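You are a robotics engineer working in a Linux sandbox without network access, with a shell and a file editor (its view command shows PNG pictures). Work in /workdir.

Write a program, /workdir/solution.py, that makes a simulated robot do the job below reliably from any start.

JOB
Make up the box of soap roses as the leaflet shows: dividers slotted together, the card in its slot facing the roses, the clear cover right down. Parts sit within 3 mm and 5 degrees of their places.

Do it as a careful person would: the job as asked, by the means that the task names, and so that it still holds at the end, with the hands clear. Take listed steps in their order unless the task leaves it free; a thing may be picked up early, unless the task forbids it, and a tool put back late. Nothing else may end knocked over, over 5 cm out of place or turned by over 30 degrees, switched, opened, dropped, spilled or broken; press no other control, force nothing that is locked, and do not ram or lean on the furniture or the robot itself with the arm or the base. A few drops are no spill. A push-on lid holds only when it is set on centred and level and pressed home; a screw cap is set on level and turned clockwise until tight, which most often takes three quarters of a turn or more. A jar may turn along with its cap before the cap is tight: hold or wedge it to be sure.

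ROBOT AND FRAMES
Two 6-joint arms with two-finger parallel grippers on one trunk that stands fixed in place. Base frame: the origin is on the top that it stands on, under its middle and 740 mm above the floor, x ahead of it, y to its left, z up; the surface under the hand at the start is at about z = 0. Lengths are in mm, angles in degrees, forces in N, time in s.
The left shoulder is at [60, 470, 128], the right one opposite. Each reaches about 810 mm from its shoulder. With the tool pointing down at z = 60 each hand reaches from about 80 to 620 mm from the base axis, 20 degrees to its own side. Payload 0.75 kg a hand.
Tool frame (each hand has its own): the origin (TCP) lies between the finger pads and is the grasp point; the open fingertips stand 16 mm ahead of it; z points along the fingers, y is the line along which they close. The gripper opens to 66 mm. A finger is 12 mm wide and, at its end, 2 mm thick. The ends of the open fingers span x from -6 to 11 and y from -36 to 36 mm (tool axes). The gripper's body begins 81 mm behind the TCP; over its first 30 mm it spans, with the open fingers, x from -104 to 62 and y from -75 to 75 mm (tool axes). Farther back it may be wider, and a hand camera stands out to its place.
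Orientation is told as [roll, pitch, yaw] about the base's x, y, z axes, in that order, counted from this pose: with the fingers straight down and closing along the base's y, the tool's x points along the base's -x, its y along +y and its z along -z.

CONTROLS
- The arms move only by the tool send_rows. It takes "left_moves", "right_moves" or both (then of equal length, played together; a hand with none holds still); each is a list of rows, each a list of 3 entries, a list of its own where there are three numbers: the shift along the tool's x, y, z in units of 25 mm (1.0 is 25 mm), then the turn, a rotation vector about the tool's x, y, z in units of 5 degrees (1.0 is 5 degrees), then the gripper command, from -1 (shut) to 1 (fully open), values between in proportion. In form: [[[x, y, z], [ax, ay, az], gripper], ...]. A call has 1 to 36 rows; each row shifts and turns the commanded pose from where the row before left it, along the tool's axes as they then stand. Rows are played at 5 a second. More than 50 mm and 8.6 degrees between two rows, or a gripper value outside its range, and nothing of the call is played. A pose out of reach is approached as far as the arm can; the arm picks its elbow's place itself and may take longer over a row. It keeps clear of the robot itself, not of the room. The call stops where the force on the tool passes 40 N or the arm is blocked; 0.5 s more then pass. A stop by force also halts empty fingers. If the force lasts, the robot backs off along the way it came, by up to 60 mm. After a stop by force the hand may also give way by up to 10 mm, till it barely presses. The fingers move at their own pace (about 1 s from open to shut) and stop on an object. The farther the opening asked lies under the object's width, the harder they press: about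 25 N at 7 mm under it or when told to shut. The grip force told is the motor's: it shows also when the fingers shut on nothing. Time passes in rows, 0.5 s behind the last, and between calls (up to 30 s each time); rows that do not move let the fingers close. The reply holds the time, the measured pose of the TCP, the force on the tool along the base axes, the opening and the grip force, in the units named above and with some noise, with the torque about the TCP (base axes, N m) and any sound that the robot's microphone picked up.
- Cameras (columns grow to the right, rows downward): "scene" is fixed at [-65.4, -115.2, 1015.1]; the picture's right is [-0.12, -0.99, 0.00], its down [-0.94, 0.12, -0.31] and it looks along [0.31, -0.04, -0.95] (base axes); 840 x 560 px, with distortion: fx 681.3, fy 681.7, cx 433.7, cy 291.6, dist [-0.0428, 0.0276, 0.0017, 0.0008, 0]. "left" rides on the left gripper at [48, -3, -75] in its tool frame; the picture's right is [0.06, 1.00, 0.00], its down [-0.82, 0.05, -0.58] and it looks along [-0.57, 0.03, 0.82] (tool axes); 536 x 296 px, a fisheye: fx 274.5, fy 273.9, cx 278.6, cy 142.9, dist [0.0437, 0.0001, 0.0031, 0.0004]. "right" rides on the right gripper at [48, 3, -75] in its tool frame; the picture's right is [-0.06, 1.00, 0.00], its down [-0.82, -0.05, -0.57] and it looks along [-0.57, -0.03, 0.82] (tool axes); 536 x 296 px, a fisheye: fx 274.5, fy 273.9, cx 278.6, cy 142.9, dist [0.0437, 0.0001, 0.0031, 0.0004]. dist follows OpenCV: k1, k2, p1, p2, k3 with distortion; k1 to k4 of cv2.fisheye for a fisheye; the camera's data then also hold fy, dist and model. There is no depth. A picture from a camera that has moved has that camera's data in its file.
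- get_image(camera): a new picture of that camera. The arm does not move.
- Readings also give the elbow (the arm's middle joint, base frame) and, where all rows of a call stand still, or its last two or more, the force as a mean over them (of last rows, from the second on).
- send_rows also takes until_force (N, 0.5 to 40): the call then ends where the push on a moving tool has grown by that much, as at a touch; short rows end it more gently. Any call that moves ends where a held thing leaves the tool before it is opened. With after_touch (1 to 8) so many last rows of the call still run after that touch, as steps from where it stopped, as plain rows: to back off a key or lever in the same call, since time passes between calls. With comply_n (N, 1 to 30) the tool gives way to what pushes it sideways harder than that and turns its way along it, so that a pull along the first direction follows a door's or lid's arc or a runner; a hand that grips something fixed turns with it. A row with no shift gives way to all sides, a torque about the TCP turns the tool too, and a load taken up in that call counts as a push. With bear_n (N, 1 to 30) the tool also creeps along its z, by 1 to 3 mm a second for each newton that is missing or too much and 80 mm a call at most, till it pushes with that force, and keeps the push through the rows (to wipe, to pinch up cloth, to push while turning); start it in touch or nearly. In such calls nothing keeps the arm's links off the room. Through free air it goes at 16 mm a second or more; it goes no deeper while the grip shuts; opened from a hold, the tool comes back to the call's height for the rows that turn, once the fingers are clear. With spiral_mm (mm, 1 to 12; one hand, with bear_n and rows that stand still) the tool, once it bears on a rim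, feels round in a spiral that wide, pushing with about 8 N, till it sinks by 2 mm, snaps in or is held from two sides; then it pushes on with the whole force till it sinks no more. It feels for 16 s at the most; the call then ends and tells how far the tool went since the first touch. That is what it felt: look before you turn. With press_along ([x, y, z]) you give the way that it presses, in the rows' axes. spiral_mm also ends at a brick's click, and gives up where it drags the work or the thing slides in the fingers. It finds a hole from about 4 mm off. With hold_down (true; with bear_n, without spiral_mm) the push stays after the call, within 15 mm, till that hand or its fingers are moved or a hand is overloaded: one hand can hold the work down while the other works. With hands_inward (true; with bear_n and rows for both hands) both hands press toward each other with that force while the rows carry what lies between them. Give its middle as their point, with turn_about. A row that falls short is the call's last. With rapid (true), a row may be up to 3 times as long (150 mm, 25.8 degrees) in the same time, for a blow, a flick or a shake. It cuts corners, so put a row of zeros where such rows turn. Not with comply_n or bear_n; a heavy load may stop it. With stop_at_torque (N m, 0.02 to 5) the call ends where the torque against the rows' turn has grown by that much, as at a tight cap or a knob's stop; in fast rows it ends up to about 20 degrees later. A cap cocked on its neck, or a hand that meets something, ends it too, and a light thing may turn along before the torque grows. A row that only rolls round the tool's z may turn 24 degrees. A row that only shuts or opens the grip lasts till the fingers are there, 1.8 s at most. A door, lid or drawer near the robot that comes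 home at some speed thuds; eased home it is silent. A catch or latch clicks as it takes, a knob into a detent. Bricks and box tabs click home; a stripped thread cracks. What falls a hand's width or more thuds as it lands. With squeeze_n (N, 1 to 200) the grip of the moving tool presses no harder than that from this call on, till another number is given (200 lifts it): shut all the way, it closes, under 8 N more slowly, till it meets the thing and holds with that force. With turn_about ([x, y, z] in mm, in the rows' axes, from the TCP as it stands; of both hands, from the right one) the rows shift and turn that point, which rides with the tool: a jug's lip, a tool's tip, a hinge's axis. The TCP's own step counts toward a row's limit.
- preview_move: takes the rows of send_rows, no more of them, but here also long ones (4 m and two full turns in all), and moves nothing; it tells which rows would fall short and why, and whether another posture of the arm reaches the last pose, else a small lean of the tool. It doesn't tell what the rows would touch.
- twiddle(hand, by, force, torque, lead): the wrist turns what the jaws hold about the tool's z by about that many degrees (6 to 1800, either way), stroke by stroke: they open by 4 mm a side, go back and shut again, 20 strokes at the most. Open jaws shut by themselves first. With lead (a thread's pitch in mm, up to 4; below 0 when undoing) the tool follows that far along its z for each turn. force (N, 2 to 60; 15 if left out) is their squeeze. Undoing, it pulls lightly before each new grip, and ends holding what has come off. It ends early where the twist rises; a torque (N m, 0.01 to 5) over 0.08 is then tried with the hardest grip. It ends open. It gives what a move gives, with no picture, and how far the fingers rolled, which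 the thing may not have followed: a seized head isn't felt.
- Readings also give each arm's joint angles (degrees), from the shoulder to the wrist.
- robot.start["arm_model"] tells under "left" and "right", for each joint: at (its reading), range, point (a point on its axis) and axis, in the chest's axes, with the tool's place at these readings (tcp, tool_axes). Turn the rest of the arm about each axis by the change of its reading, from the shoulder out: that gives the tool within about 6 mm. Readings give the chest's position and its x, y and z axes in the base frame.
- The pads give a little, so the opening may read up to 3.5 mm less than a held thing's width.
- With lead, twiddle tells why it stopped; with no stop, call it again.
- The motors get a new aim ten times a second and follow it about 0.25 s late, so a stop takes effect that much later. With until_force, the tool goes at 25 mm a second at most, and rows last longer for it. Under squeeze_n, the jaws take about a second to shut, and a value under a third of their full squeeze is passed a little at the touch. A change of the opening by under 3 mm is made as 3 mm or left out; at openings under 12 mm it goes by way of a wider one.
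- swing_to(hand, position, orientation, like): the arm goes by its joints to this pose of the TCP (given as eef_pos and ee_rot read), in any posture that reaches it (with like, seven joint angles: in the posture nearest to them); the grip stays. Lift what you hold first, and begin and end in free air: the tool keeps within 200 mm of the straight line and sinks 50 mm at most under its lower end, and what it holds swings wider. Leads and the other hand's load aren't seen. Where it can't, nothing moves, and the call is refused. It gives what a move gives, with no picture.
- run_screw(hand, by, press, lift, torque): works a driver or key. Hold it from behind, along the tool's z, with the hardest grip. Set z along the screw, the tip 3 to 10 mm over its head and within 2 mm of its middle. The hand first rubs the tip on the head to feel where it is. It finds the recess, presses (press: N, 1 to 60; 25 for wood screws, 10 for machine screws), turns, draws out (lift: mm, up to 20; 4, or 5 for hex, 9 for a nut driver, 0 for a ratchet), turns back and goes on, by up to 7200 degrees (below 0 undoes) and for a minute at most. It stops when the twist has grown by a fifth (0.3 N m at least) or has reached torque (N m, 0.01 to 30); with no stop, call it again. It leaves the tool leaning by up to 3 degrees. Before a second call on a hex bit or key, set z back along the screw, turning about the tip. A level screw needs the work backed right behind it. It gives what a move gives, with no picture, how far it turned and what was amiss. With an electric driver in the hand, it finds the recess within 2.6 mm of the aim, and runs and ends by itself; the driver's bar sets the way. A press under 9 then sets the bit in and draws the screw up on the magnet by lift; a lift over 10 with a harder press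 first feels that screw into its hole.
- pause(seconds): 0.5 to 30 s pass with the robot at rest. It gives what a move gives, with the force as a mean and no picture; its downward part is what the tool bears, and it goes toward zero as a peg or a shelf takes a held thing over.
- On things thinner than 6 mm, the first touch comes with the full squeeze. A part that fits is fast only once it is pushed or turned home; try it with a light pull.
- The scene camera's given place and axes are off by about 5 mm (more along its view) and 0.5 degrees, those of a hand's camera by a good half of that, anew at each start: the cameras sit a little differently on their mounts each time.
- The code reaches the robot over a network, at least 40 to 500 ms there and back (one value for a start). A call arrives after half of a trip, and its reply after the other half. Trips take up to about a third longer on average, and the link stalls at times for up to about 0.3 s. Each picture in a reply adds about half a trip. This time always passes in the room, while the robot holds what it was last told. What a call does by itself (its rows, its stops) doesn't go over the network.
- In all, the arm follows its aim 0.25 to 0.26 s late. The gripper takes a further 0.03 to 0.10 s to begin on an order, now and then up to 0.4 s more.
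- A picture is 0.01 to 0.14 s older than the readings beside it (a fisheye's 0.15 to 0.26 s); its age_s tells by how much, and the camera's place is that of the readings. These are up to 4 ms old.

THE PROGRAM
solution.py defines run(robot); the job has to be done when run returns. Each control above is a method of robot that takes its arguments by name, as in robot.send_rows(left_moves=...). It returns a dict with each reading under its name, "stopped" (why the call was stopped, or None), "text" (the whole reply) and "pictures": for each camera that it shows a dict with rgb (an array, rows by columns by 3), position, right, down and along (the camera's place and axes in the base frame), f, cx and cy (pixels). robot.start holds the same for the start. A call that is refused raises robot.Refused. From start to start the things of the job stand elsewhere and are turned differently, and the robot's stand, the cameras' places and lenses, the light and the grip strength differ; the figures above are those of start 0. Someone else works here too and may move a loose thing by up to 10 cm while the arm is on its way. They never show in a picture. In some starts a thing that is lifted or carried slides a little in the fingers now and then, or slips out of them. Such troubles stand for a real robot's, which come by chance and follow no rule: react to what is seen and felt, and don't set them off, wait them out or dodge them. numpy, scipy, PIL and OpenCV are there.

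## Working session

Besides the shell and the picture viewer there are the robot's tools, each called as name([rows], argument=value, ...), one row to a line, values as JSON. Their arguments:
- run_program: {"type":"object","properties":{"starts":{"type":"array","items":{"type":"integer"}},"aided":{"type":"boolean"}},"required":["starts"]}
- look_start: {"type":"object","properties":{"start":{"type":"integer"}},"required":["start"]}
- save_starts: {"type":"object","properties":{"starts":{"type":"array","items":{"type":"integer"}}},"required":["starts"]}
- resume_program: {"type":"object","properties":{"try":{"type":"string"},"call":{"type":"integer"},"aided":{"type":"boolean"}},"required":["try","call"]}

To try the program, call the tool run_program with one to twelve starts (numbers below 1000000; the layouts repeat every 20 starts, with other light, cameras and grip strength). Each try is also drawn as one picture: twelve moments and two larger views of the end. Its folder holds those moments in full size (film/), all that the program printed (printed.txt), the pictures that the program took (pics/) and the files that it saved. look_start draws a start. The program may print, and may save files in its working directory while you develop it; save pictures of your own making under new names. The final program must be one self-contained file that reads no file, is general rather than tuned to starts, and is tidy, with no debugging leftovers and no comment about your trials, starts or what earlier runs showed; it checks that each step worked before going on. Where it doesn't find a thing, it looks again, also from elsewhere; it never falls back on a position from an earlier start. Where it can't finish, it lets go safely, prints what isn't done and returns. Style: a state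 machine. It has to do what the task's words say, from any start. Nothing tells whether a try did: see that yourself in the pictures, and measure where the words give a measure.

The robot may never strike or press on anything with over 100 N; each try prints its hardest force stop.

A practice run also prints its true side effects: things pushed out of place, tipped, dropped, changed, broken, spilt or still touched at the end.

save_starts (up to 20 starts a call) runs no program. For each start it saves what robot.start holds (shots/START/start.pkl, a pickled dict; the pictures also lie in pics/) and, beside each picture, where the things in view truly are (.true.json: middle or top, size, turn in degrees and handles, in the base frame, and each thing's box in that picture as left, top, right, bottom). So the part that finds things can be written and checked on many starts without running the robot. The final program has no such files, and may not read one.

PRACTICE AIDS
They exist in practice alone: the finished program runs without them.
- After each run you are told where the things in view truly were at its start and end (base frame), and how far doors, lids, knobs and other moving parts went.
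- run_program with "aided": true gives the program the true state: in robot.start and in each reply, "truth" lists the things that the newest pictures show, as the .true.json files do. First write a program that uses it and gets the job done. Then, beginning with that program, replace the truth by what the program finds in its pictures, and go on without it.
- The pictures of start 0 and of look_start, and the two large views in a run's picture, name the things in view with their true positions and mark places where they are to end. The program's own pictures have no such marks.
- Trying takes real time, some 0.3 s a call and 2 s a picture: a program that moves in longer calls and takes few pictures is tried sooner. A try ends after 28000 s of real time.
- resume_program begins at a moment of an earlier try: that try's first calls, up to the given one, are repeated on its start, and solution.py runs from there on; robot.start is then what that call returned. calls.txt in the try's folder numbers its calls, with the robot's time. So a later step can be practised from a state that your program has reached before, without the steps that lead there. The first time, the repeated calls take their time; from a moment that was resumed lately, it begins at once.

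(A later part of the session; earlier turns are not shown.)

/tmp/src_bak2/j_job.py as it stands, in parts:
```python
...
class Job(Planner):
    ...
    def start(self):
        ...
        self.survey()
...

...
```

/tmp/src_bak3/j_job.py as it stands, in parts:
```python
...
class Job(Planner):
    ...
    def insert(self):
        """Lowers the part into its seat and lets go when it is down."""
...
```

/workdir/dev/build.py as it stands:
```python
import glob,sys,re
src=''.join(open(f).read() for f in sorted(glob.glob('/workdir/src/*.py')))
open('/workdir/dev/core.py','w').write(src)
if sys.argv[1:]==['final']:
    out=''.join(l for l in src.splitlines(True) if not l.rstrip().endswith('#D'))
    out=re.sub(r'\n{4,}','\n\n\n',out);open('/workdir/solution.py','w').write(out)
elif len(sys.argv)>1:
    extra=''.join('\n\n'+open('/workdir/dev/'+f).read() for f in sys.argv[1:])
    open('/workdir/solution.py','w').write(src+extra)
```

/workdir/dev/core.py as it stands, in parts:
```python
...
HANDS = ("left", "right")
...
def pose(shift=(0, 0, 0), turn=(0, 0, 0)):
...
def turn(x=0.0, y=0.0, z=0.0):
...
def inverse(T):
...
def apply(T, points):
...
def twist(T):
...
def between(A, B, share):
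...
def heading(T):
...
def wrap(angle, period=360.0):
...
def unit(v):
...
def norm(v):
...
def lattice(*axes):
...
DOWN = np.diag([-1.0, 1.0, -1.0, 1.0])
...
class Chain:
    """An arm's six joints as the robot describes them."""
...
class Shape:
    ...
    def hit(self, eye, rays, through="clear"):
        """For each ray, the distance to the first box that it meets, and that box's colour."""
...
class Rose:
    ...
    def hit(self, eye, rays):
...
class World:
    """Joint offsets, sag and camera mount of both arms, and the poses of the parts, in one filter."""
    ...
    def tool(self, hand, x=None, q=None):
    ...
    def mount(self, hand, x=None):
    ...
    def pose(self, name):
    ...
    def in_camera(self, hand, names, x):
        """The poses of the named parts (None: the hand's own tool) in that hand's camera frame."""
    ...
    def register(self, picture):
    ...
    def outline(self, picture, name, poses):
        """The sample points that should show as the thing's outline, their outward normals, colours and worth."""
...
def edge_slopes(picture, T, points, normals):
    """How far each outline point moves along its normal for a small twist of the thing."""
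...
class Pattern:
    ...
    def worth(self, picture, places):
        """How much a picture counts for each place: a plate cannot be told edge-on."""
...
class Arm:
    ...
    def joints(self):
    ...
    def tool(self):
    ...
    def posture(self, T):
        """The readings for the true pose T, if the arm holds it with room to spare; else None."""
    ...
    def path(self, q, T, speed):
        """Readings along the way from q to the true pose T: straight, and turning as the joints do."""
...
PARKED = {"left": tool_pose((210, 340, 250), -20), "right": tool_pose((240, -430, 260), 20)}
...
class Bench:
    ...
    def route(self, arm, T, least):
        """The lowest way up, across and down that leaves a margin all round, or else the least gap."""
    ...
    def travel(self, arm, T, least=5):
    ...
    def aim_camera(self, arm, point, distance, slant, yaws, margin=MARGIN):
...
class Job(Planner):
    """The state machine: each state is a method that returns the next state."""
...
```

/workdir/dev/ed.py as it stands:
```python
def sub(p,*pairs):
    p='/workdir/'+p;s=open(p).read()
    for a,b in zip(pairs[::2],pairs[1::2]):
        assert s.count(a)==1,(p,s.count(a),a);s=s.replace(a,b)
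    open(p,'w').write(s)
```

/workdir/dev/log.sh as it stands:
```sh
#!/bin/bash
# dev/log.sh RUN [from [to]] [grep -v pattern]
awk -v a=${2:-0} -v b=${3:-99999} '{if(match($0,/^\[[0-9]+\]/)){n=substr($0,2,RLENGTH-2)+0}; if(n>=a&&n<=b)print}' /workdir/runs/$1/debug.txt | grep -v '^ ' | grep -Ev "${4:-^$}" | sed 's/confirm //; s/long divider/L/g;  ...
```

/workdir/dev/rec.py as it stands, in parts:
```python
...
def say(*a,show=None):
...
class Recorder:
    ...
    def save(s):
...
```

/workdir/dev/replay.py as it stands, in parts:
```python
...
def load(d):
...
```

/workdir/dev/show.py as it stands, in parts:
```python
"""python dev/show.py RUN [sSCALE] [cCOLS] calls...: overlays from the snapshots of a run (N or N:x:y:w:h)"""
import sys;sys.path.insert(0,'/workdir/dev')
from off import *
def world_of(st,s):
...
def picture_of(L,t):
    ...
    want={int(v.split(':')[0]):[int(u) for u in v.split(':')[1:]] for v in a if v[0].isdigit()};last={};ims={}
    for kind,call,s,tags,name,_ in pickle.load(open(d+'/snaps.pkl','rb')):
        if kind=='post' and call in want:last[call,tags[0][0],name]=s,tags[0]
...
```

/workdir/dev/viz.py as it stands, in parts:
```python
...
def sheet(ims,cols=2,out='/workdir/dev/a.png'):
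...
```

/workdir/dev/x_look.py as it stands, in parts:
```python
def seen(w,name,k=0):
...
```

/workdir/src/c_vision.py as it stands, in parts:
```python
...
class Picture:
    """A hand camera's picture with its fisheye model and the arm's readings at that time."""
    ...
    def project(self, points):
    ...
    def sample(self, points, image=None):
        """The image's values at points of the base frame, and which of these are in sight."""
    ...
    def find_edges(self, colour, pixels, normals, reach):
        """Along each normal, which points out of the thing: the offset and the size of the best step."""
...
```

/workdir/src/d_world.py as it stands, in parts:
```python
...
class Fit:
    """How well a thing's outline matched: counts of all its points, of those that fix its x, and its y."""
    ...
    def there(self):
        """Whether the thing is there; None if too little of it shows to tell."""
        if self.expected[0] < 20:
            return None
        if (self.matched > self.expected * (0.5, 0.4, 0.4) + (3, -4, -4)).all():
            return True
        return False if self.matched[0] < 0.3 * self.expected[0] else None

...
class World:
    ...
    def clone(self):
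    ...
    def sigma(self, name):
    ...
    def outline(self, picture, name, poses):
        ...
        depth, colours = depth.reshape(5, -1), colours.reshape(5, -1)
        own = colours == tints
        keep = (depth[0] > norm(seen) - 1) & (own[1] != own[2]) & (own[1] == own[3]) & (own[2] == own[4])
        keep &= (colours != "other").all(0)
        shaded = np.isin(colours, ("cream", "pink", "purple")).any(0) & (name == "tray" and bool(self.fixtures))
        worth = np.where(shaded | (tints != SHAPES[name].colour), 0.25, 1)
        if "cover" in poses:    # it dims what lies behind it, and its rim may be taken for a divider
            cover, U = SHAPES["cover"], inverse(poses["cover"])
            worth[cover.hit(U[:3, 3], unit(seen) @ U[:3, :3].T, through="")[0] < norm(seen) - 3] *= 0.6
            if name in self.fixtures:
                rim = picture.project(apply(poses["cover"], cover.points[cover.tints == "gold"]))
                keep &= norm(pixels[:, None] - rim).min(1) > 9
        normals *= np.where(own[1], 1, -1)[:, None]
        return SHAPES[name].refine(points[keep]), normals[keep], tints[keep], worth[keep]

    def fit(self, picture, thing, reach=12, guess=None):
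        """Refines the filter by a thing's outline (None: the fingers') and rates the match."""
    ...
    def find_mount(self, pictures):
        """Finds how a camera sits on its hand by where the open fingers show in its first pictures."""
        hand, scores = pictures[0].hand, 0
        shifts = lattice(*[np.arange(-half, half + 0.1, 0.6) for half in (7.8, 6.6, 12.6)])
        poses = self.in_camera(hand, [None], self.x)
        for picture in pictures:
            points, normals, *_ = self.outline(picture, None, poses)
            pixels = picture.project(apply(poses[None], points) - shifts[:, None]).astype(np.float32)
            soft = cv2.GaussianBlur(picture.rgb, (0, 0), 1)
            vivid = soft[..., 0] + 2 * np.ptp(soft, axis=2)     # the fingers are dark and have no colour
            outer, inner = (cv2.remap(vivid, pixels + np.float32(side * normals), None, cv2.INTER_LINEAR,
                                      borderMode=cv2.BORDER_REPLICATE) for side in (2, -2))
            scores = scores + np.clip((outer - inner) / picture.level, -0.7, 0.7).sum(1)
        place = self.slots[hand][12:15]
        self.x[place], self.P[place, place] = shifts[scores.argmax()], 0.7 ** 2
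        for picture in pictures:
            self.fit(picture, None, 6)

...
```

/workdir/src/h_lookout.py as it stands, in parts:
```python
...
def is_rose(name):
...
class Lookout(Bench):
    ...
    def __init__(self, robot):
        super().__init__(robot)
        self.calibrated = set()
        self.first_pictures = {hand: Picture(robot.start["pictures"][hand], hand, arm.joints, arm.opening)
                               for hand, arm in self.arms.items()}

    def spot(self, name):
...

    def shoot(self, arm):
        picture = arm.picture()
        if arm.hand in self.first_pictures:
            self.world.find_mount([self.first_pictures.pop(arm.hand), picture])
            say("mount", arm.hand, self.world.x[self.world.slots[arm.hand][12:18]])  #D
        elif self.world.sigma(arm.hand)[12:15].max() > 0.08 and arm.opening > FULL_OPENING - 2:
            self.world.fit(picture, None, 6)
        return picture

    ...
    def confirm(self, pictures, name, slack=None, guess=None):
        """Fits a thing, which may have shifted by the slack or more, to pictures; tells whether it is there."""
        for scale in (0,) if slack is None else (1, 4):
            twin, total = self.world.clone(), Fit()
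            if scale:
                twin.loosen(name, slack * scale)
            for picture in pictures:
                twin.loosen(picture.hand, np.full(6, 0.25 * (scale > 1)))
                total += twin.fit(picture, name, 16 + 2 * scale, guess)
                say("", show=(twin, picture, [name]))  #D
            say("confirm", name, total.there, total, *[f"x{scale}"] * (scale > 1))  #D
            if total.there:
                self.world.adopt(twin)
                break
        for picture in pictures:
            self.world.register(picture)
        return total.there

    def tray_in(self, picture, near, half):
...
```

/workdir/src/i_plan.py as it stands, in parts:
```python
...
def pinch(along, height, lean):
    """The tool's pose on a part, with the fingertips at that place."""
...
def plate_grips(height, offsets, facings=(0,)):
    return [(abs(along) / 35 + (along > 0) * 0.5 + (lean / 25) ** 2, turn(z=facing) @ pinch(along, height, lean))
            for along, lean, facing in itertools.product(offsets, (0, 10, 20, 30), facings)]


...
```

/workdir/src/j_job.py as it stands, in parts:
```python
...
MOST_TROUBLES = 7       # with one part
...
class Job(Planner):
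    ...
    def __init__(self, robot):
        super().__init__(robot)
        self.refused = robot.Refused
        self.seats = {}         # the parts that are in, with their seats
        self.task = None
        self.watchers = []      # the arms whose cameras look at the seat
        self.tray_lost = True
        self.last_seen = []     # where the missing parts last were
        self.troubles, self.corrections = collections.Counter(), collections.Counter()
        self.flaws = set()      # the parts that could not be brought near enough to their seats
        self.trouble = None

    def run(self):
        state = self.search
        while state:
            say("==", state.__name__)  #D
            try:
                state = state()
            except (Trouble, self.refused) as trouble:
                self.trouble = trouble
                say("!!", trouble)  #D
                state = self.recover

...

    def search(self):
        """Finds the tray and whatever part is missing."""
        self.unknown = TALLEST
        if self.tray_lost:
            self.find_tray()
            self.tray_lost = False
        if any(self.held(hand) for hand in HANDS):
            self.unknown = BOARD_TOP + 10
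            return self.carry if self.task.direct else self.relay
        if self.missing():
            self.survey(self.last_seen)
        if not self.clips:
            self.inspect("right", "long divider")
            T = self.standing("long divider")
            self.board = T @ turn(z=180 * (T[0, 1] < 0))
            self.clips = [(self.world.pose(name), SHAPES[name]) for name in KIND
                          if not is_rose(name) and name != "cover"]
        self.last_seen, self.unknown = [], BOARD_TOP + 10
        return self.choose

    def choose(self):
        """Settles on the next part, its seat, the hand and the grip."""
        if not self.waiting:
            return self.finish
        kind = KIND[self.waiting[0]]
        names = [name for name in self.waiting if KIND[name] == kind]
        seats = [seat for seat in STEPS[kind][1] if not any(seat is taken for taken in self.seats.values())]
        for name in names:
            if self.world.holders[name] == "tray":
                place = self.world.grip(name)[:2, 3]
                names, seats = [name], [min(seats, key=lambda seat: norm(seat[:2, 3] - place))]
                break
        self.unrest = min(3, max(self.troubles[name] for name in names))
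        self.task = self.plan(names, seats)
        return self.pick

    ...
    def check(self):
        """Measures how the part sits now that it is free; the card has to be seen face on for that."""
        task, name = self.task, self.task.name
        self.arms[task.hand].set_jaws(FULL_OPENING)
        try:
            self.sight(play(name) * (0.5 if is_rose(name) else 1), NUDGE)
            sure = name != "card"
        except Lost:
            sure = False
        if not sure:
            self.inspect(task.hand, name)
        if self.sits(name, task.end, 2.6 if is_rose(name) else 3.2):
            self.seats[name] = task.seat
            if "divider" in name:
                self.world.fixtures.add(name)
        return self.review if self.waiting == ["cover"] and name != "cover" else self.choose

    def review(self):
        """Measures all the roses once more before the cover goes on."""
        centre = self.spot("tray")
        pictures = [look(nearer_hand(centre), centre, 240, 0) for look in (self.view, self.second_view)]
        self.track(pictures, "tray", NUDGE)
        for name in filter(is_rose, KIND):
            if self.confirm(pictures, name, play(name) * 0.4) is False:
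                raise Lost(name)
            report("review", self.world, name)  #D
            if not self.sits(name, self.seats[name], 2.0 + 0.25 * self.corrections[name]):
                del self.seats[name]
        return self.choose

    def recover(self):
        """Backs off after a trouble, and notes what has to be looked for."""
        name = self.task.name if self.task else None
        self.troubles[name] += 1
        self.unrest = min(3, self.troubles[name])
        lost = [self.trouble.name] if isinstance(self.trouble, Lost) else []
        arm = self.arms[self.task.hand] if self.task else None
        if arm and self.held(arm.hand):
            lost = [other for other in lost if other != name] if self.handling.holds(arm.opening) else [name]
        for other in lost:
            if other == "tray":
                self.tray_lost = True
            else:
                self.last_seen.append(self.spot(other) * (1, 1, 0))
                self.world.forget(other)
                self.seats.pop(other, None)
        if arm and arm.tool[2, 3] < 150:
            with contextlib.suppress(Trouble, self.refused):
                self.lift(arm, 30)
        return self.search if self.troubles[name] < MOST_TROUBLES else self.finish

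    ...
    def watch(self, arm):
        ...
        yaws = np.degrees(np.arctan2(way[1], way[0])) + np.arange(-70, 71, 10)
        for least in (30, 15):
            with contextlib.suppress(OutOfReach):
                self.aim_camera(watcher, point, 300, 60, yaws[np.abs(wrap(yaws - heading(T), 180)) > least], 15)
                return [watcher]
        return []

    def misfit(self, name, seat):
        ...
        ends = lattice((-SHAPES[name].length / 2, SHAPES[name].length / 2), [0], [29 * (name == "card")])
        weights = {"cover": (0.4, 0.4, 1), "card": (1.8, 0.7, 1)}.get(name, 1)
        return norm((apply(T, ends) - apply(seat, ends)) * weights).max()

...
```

```bash
cd /workdir; cat > /tmp/z.py <<'E'
import sys;sys.path.insert(0,'/workdir/dev')
from show import *
import pickle,glob,re
def one(d):
    st,L=load(d);R=[];seen=set()
    for kind,c,s,tags,name,sl in pickle.load(open(d+'/snaps.pkl','rb'))[::-1]:
        t=tags[0];key=(t[1],tuple(np.round(t[2]/2)))
        if kind!='post' or name!='tray' or key in seen or t[0]<8:continue
        seen.add(key);w=world_of(st,s);w.joints[t[1]]=t[2];e=(inverse(w.pose('tray'))@w.tool(t[1])@w.mount(t[1]))[:3,3]
        if w.holders.get('cover') is not None:continue
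        p=picture_of(L,t);w.register(p);poses=w.in_camera(p.hand,[None]+list(w.anchors),w.x);P,N,K,W=w.outline(p,'tray',poses)
        if len(P)<10:continue
        o,g=p.find_edges('black',p.project(apply(poses['tray'],P)),N,np.full(len(P),3.5));J=edge_slopes(p,poses['tray'],P,N)
        for side,(a,sg,vals) in enumerate(((0,1,(95.7,97,102)),(0,-1,(95.7,97,102)),(1,-1,(67.8,69.1,74)),(1,1,(67.8,69.1,74)))):
            k=np.isin((sg*P[:,a]).round(2),vals)&np.isin(P[:,2].round(2),(36,32,10))&(g>.05)&(np.abs(P[:,1-a])<(60,90)[a])&(sg*(P[:,a]-e[a])>0)
            u,z=sg*P[k,a],P[k,2];al=np.arctan2(u-sg*e[a],e[2]-z);px=sg*J[k,a]*np.cos(al)+J[k,2]*np.sin(al)
            R.extend(np.c_[np.full(k.sum(),side),np.degrees(al),o[k]/px,u-(94 if a==0 else 66.1),z,np.full(k.sum(),int(d.split('start')[1])),px])
    return np.array(R)
from multiprocessing import Pool
R=np.vstack(Pool(2).map(one,sorted(d for d in glob.glob('runs/02[01]_*') if '66' not in d),1));np.save('/tmp/prof.npy',R)
for lo in list(range(4,40,3))+list(range(40,80,8)):
    hi=lo+(3 if lo<40 else 8);s=''
    for side in range(4):
        m=(R[:,0]==side)&(R[:,1]>=lo)&(R[:,1]<hi);s+=f' | {m.sum():5d} '+(''.join(f'{v:6.2f}' for v in np.percentile(R[m,2],[16,50,84]))+f' z{np.median(R[m,4]):.0f}' if m.sum()>30 else ' '*22)
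    print(f'{lo:2}',s)
E
export OMP_NUM_THREADS=1; python /tmp/z.py
```

```text
 4  |   262  -0.31 -0.04  0.15 z10 |   170  -0.16  0.00  0.23 z10 |   291  -0.30 -0.08  0.24 z10 |   474  -0.16  0.05  0.23 z10
 7  |    36  -0.25  0.00  0.29 z10 |   128  -0.23  0.02  0.67 z10 |   269  -0.24 -0.04  0.25 z10 |   192  -0.79 -0.24  0.14 z10
10  |   177  -0.34  0.16  0.72 z32 |    43  -0.67 -0.17  0.00 z10 |   684  -0.41  0.01  0.28 z32 |   224  -0.70 -0.10  0.19 z10
13  |   265  -1.48 -0.35  0.28 z32 |   342  -0.77 -0.09  0.27 z32 |   307  -0.63 -0.05  0.23 z36 |   265  -0.36 -0.01  0.23 z36
16  |   521  -1.02 -0.16  0.16 z36 |   183  -0.66 -0.08  0.20 z36 |  4084  -0.61 -0.03  0.30 z36 |  2180  -0.24 -0.05  0.09 z36
19  |   123  -0.88 -0.08  0.23 z36 |   238  -0.92 -0.43 -0.05 z36 |   261  -0.30  0.10  0.32 z36 |   478  -0.24  0.08  0.27 z36
22  |  1685  -1.13 -0.41 -0.03 z36 |  1766  -1.31 -0.46  0.03 z36 |   815  -0.25 -0.03  0.13 z36 |   283  -0.32  0.09  0.30 z36
25  |  1813  -0.65 -0.09  0.04 z36 |  1733  -0.85 -0.06  0.09 z36 |  2160  -0.41 -0.07  0.07 z36 |  1137  -0.09  0.03  0.16 z36
28  |  1311  -0.43 -0.09  0.04 z36 |   912  -0.51 -0.03  0.12 z36 |   896  -0.22 -0.07  0.01 z36 |  1528  -0.14  0.01  0.13 z36
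31  |   620  -0.41 -0.08  0.01 z36 |   577  -0.71 -0.10  0.08 z36 |   199  -0.48 -0.15  0.01 z36 |  1022  -0.13  0.03  0.17 z36
34  |   249  -0.26 -0.07  0.04 z36 |   356  -0.54 -0.09  0.09 z36 |    89  -0.20 -0.05  0.02 z36 |   674  -0.22  0.02  0.18 z36
37  |   205  -0.52 -0.20  0.02 z36 |   242  -0.59 -0.07  0.04 z36 |   993  -0.57 -0.21 -0.03 z36 |   641  -0.13  0.05  0.23 z36
40  |  2408  -0.62 -0.22 -0.00 z36 |  1941  -0.66 -0.22  0.04 z36 |  3552  -0.51 -0.19 -0.02 z36 |  3046  -0.17  0.03  0.19 z36
48  |  1780  -0.37 -0.13  0.02 z36 |  1278  -0.51 -0.20  0.01 z36 |  1891  -0.47 -0.15  0.00 z36 |  2390  -0.20  0.01  0.20 z36
56  |  1792  -0.50 -0.19  0.00 z36 |   931  -0.39 -0.12  0.06 z36 |  1260  -0.61 -0.32 -0.05 z36 |  1489  -0.36 -0.08  0.20 z36
64  |   517  -0.55 -0.13  0.08 z36 |   251  -0.70 -0.17  0.10 z36 |   689  -0.60 -0.26 -0.03 z36 |   265  -0.43 -0.06  0.24 z36
72  |    76  -0.35 -0.15  0.01 z36 |    15                        |     5                        |    35  -1.86 -0.22  0.78 z36
```

```bash
cd /workdir; grep -l 'left the tool' runs/*/debug.txt; ls runs | wc -l; grep -c . runs/021_start54/calls.txt; ls runs/021_start54; grep -h -i 'slip\|slid' runs/*/printed.txt | sort | uniq -c | head; python - <<'E'
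import pickle
st,L=pickle.load(open('/workdir/runs/021_start54/log.pkl','rb'))
for i in (548,550,551):print(i,L[i-1][0],L[i-1][2]['text'][:900],'\n')
E
```

```text
runs/021_start54/debug.txt
69
591
calls.txt
debug.txt
film
film.png
log.pkl
pics
printed.txt
snaps.pkl
solution.py
548 send_rows clock: 1205.5
left_eef_pos: [208.6, 342.4, 249.9]
left_ee_rot: [1.5, -1.0, -20.7]
left_force: [0.7, 0.0, -0.2]
left_torque: [-0.01, 0.02, -0.02]
left_gripper_width: 58.6
left_grip_force: 0.0
left_joint angles: [42.4, -31.0, 0.0, 114.6, -1.8, 96.1, 21.5]
left_elbow: [-16.0, 540.2, 416.0]
right_eef_pos: [334.3, -402.1, 123.1]
right_ee_rot: [2.2, 2.6, -0.1]
right_force: [0.6, 0.2, -7.3]
right_torque: [0.05, -0.3, -0.02]
right_gripper_width: 13.5
right_grip_force: 32.8
right_joint angles: [12.0, -9.1, 0.0, 120.9, 2.9, 70.4, 11.1]
right_elbow: [71.1, -468.0, 434.0]
right joints allow a turn about the tool's z of: [160.0, -180.0]
chest position: [-0.1, -0.2, 128.0]
chest axes: [[1.0, 0.0, 0.0], [0.0, 1.0, 0.0], [0.0, 0.0, 1.0]] 

550 send_rows clock: 1208.9
left_eef_pos: [208.6, 342.4, 249.9]
left_ee_rot: [1.5, -1.0, -20.7]
left_force: [0.5, 0.1, 0.0]
left_torque: [-0.02, 0.02, 0.0]
left_gripper_width: 58.6
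left_grip_force: 0.1
left_joint angles: [42.4, -31.0, 0.0, 114.6, -1.8, 96.1, 21.5]
left_elbow: [-16.0, 540.2, 416.0]
right_eef_pos: [327.0, -373.7, 213.9]
right_ee_rot: [2.1, 1.9, 3.9]
right_force: [3.4, 0.3, 1.7]
right_torque: [0.03, 0.3, 0.04]
right_gripper_width: 0.0
right_grip_force: 20.5
right_joint angles: [18.0, -13.3, 0.0, 107.2, 2.6, 87.5, 13.9]
right_elbow: [50.0, -472.8, 434.0]
right joints allow a turn about the tool's z of: [160.0, -180.0]
chest position: [-0.1, -0.2, 128.0]
chest axes: [[1.0, 0.0, 0.0], [0.0, 1.0, 0.0], [0.0, 0.0, 1.0]]
stopped in row 6 (right hand): the held thing left the tool; the commanded pose is now the measured one 

551 send_rows clock: 1212.7
left_eef_pos: [208.6, 342.4, 249.9]
left_ee_rot: [1.5, -1.0, -20.7]
left_force: [0.3, -0.3, 0.2]
left_torque: [-0.01, 0.03, -0.02]
left_gripper_width: 58.6
left_grip_force: 0.1
left_joint angles: [42.5, -31.0, 0.0, 114.6, -1.8, 96.1, 21.5]
left_elbow: [-16.0, 540.2, 416.0]
right_eef_pos: [288.2, -378.4, 241.6]
right_ee_rot: [1.8, 18.8, 0.1]
right_force: [-7.7, -1.1, -5.3]
right_torque: [-0.07, -0.29, -0.02]
right_gripper_width: 65.6
right_grip_force: 0.0
right_joint angles: [16.3, -10.3, 0.0, 101.0, 7.2, 106.9, 17.5]
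right_elbow: [65.0, -469.0, 434.1]
right joints allow a turn about the tool's z of: [150.0, -190.0]
chest position: [-0.1, -0.2, 128.0]
chest axes: [[1.0, 0.0, 0.0], [0.0, 1.0, 0.0], [0.0, 0.0, 1.0]] 
```

```bash
cd /workdir; python - <<'E'
import sys;sys.path.insert(0,'dev')
from ed import sub
sub('src/d_world.py','self.expected * (0.5, 0.4, 0.4) + (3, -4, -4)','self.expected * (0.5, 0.3, 0.3) + (3, -3, -3)',
'''            worth[cover.hit(U[:3, 3], unit(seen) @ U[:3, :3].T, through="")[0] < norm(seen) - 3] *= 0.6
''','''            behind = cover.hit(U[:3, 3], unit(seen) @ U[:3, :3].T, through="")[0] < norm(seen) - 3
            worth[behind] *= 0.3 if name == "cover" else 0.6
''','in its first pictures','in its pictures')
sub('src/h_lookout.py','''        self.first_pictures = {hand: Picture(robot.start["pictures"][hand], hand, arm.joints, arm.opening)
                               for hand, arm in self.arms.items()}
''','','''    def shoot(self, arm):
        picture = arm.picture()
        if arm.hand in self.first_pictures:
            self.world.find_mount([self.first_pictures.pop(arm.hand), picture])
            say("mount", arm.hand, self.world.x[self.world.slots[arm.hand][12:18]])  #D
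        elif self.world''','''    def measure_mount(self, arm):
        """Finds how a camera sits on its hand, with the fingers lit from three sides; ends with the arm parked."""
        pictures = [arm.picture()]
        for T in (between(arm.tool, PARKED[arm.hand], 0.5) @ turn(z=70), PARKED[arm.hand]):
            self.travel(arm, T, least=0)
            pictures.append(arm.picture())
        self.parked.add(arm.hand)
        self.world.find_mount(pictures)
        say("mount", arm.hand, self.world.x[self.world.slots[arm.hand][12:18]])  #D

    def shoot(self, arm):
        picture = arm.picture()
        if self.world''',
'''            twin, total = self.world.clone(), Fit()
''','''            twin, fits = self.world.clone(), []
''','''                total += twin.fit(picture, name, 16 + 2 * scale, guess)
''','''                fits.append(twin.fit(picture, name, 16 + 2 * scale, guess))
''','''            say("confirm", name, total.there, total, *[f"x{scale}"] * (scale > 1))  #D
            if total.there:
''','''            there = sum(fits, Fit()).there
            if name == "tray" and any(fit.there is False for fit in fits):
                there = False
            say("confirm", name, there, sum(fits, Fit()), *[f"x{scale}"] * (scale > 1))  #D
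            if there:
''','        return total.there\n','        return there\n')
sub('src/j_job.py','state = self.search\n','state = self.get_ready\n','''    def search(self):
''','''    def get_ready(self):
        """Measures the cameras of the hands for which that has not been done."""
        for hand, arm in self.arms.items():
            if self.world.sigma(hand)[12:15].max() > 1:
                self.measure_mount(arm)
        return self.search

    def search(self):
''','return self.search if self.troubles[name] < MOST_TROUBLES','return self.get_ready if self.troubles[name] < MOST_TROUBLES',
'''        self.trouble = None

''','''        self.reviews_left = 0   # tries at measuring the roses since the last one went in
        self.trouble = None

''','''            return self.finish
        kind =''','''            return self.finish
        if self.waiting == ["cover"] and self.reviews_left:
            return self.review
        kind =''','''        return self.review if self.waiting == ["cover"] and name != "cover" else self.choose
''','''        self.reviews_left = 2 * is_rose(name)
        return self.choose
''','''        centre = self.spot("tray")
        pictures = [look''','''        self.reviews_left -= 1
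        centre = self.spot("tray")
        pictures = [look''','''                del self.seats[name]
        return self.choose
''','''                del self.seats[name]
        self.reviews_left = 0
        return self.choose
''','''        for least in (30, 15):
            with contextlib.suppress(OutOfReach):
                self.aim_camera(watcher, point, 300, 60, yaws[np.abs(wrap(yaws - heading(T), 180)) > least], 15)
''','''        across = np.abs(wrap(yaws - heading(T), 180))
        for least, most in [(30, 66)] * (self.task.name == "cover") + [(30, 90), (15, 90)]:
            with contextlib.suppress(OutOfReach):
                self.aim_camera(watcher, point, 300, 60, yaws[(across > least) & (across <= most)], 15)
''','''        weights = {"cover": (0.4, 0.4, 1), "card": (1.8, 0.7, 1)}.get(name, 1)
''','''        held = self.world.holders[name] in HANDS    # a card that is held may have gone down beside its pocket
        weights = {"cover": (0.4, 0.4, 1), "card": (1.8, 1.5 if held else 0.9, 1)}.get(name, 1)
''')
E
bash dev/log.sh 021_start74 108 135 | cut -c1-150; bash dev/log.sh 020_start33 104 112 | cut -c1-150; bash dev/log.sh 019_start19 144 152 | cut -c1-150; python dev/build.py; python dev/show.py 021_start74 s1.7 c2 110 112 113
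```

```text
[109] down 9 [0.4 0.5 -0.3]
[110] down 0 [0.4 -0.9 -2.3]
[113] at grip [-0.95 -2.18 -3.08 -0.51 0.28 0.01]
[114] shut 15.8 [-3.68 -1.72 -3.5 -0.6 0.48 0.18]
[117] !! the S1 is not where it should be
[117] == recover
[118] == search
[121] tray True 43/43 30/30 12/12
[123] tray True 136/139 20/22 117/117
[123] search S1 1.0 [409.88 30.75 0.75] [-0. -1.]
[123] == choose
[123] plan 3.83 S1 [-31.5 -3. ] right [-17. 0. 15.5 0. -20. 0. ] True
[123] == pick
[126] S1 True 81/100 17/18 64/82
[128] S1 True 81/82 3/3 78/79
[128] before grip S1 [220.6 145.5 14.1] -26.7 r-0.2 p0.0 true [219.4 148.6 14. ] -26 t0
[132] down 9 [-0.7 -0.8 -1.4]
[133] down 0 [0.7 0.8 2.6]
[134] at grip [0.48 0.14 0.38 0.19 -0.21 -0.03]
[135] shut 0.9 [0.48 0.02 0.08 0.09 -0.21 0.04]
[104] S2 True 69/83 3/3 66/80
[104] before grip S2 [-226. 123.1 14.1] -89.5 r0.8 p-0.1 true [-225.8 124. 14. ] -90 t0
[106] down 9 [-0.9 0.7 0.4]
[107] down 0 [-0.3 1.2 -0.2]
[107] at grip [-0.31 1.19 -0.17 0.27 -0.05 0.05]
[108] shut 15.8 [-1.01 0.57 -2.45 -0.09 0.04 -0.18]
[111] !! the S2 is not where it should be
[111] == recover
[112] == search
[146] down 9 [0.5 -1.2 -1.5]
[147] down 0 [0.5 -0.8 -2.3]
[147] at grip [0.47 -0.77 -2.33 -0.23 0.17 -0.16]
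[148] shut 15.7 [-0.53 -0.6 -3.73 -0.33 0.17 -0.11]
[151] !! the S2 is not where it should be
[151] == recover
[152] == searchTraceback (most recent call last):
  File "/workdir/dev/show.py", line 21, in <module>
    sheet(out,int(opt.get('c',2)))
    ~~~~~^^^^^^^^^^^^^^^^^^^^^^^^^
  File "/workdir/dev/viz.py", line 21, in sheet
    cv2.imwrite(out,np.vstack([np.hstack(ims[i:i+cols]) for i in range(0,len(ims),cols)]))
                    ~~~~~~~~~^^^^^^^^^^^^^^^^^^^^^^^^^^^^^^^^^^^^^^^^^^^^^^^^^^^^^^^^^^^^
    return _nx.concatenate(arrs, 0, dtype=dtype, casting=casting)
           ~~~~~~~~~~~~~~~^^^^^^^^^^^^^^^^^^^^^^^^^^^^^^^^^^^^^^^
ValueError: need at least one array to concatenate
```

```bash
cd /workdir; cat > /tmp/r.py <<'E'
import sys,pickle,glob;sys.path.insert(0,'/workdir/dev')
from show import *
out=[]
for nm in ('long divider','short divider 1','short divider 2'):
  ims=[]
  for d in sorted(glob.glob('runs/02[01]_*')):
    st,L=load(d);S=[s for s in pickle.load(open(d+'/snaps.pkl','rb')) if s[0]=='post' and s[4]==nm and s[2]['holders'][nm] is None]
    if not S:continue
    s=S[0];w=world_of(st,s[2]);p=picture_of(L,s[3][0]);w.register(p);T=w.pose(nm);eye=apply(inverse(T),p.camera[:3,3])
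    g=lattice(np.arange(35,-8,-.25),[7.9*np.sign(eye[1])],np.arange(-100,100,.25))[:,::-1].reshape(172,-1,3)
    im,_=p.sample(apply(T,g));ims.append(im[...,::-1].astype('u1'))
  ims=[np.median(ims,0).astype('u1')]+ims[:3]
  for im in ims:
    im=np.ascontiguousarray(im)
    for x in range(-90,91,10):cv2.line(im,((x+100)*4,165),((x+100)*4,171),(0,255,255) if x else (0,0,255))
    for z in (0,10,20):cv2.line(im,(0,(35-z)*4),(12,(35-z)*4),(0,255,255))
    out.append(im)
sheet(out,2)
E
export OMP_NUM_THREADS=1; python /tmp/r.py;  grep -h 'plan.*divider' runs/02[01]*/debug.txt | sed 's/.*\] \(left\|right\)//' | sort | uniq -c
```

```text
     26  [ 0.   0.  15.5  0.   0.   0. ] True
      5  [-17.    0.   15.5   0.    0.    0. ] True
     11  [-17.    0.   15.5   0.  -10.    0. ] True
      7  [-17.    0.   15.5   0.  -20.    0. ] True
      5  [-28.    0.   15.5   0.    0.    0. ] True
      4  [-28.    0.   15.5   0.  -10.    0. ] True
      9  [-28.    0.   15.5   0.  -20.    0. ] True
      3  [-28.    0.   15.5   0.  -30.    0. ] True
      2  [-40.    0.   15.5   0.  -10.    0. ] True
      5  [-40.    0.   15.5   0.  -20.    0. ] True
```

View /workdir/dev/a.png

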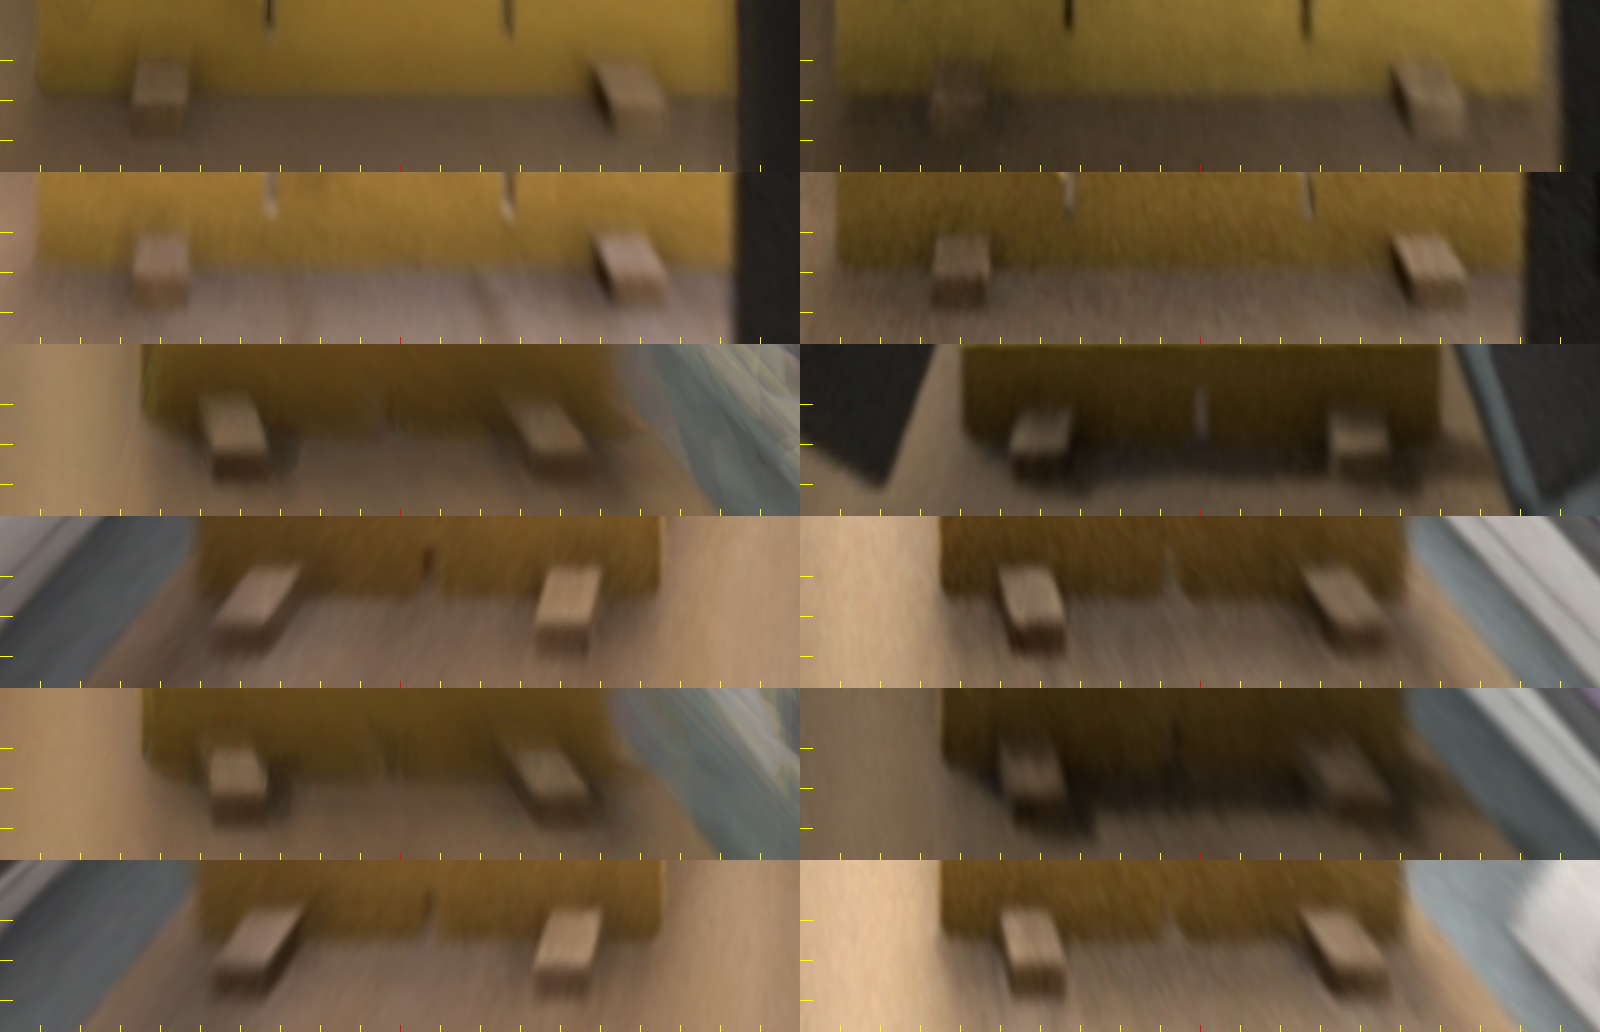

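```bash
cd /workdir; python - <<'E'
import sys;sys.path.insert(0,'dev')
from ed import sub
sub('src/i_plan.py','''    return [(abs(along) / 35 + (along > 0) * 0.5 + (lean / 25) ** 2, turn(z=facing) @ pinch(along, height, lean))
''','''    """Grips on a plate's top edge; those towards its ends keep higher, over the clips in which it stands."""
    return [(abs(along) / 35 + (along > 0) * 0.5 + (lean / 25) ** 2,
             turn(z=facing) @ pinch(along, height + (abs(along) > 20) * (1.5 + lean / 20), lean))
''')
E
python dev/build.py; python - <<'E'
import sys;sys.path.insert(0,'/workdir/dev')
from show import *
st,L=load('/workdir/runs/021_start66');w=World({h:Chain(st,h) for h in HANDS})
class R:Refused=KeyError;start=st
j=Job(R())
for h,a in j.arms.items():
    for T in (between(a.tool,PARKED[h],.5)@turn(z=70),PARKED[h]):
        print(h,twist(T@DOWN),a.posture(T),len(j.route(a,T,0)));j.world.joints[h]=a.posture(T)
E
python dev/build.py rec.py; python dev/lint.py | tail -3
```

```text
left [266.2  241.75 260.15   0.11   0.41 -80.1 ] [ 48.    -9.31  94.27  -0.07  95.46 -32.18] 5
left [210. 340. 250.   0.   0. -20.] [ 40.97 -30.22 113.97   0.02  96.29  20.9 ] 5
right [ 284.85 -277.65  255.25   -0.41    0.03  -59.9 ] [ 40.6  -11.69  97.62  -0.05  94.43 100.47] 5
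right [ 240. -430.  260.    0.    0.   20.] [ 12.49 -32.73 113.65  -0.01  99.11  -7.54] 5
no such attr set()
unused {'__add__', 'truth', 'in_tray', '__getattr__', '__repr__', 'os'}
long [2011, 2012, 2029, 2035, 2041, 2042, 2058, 2059]
```

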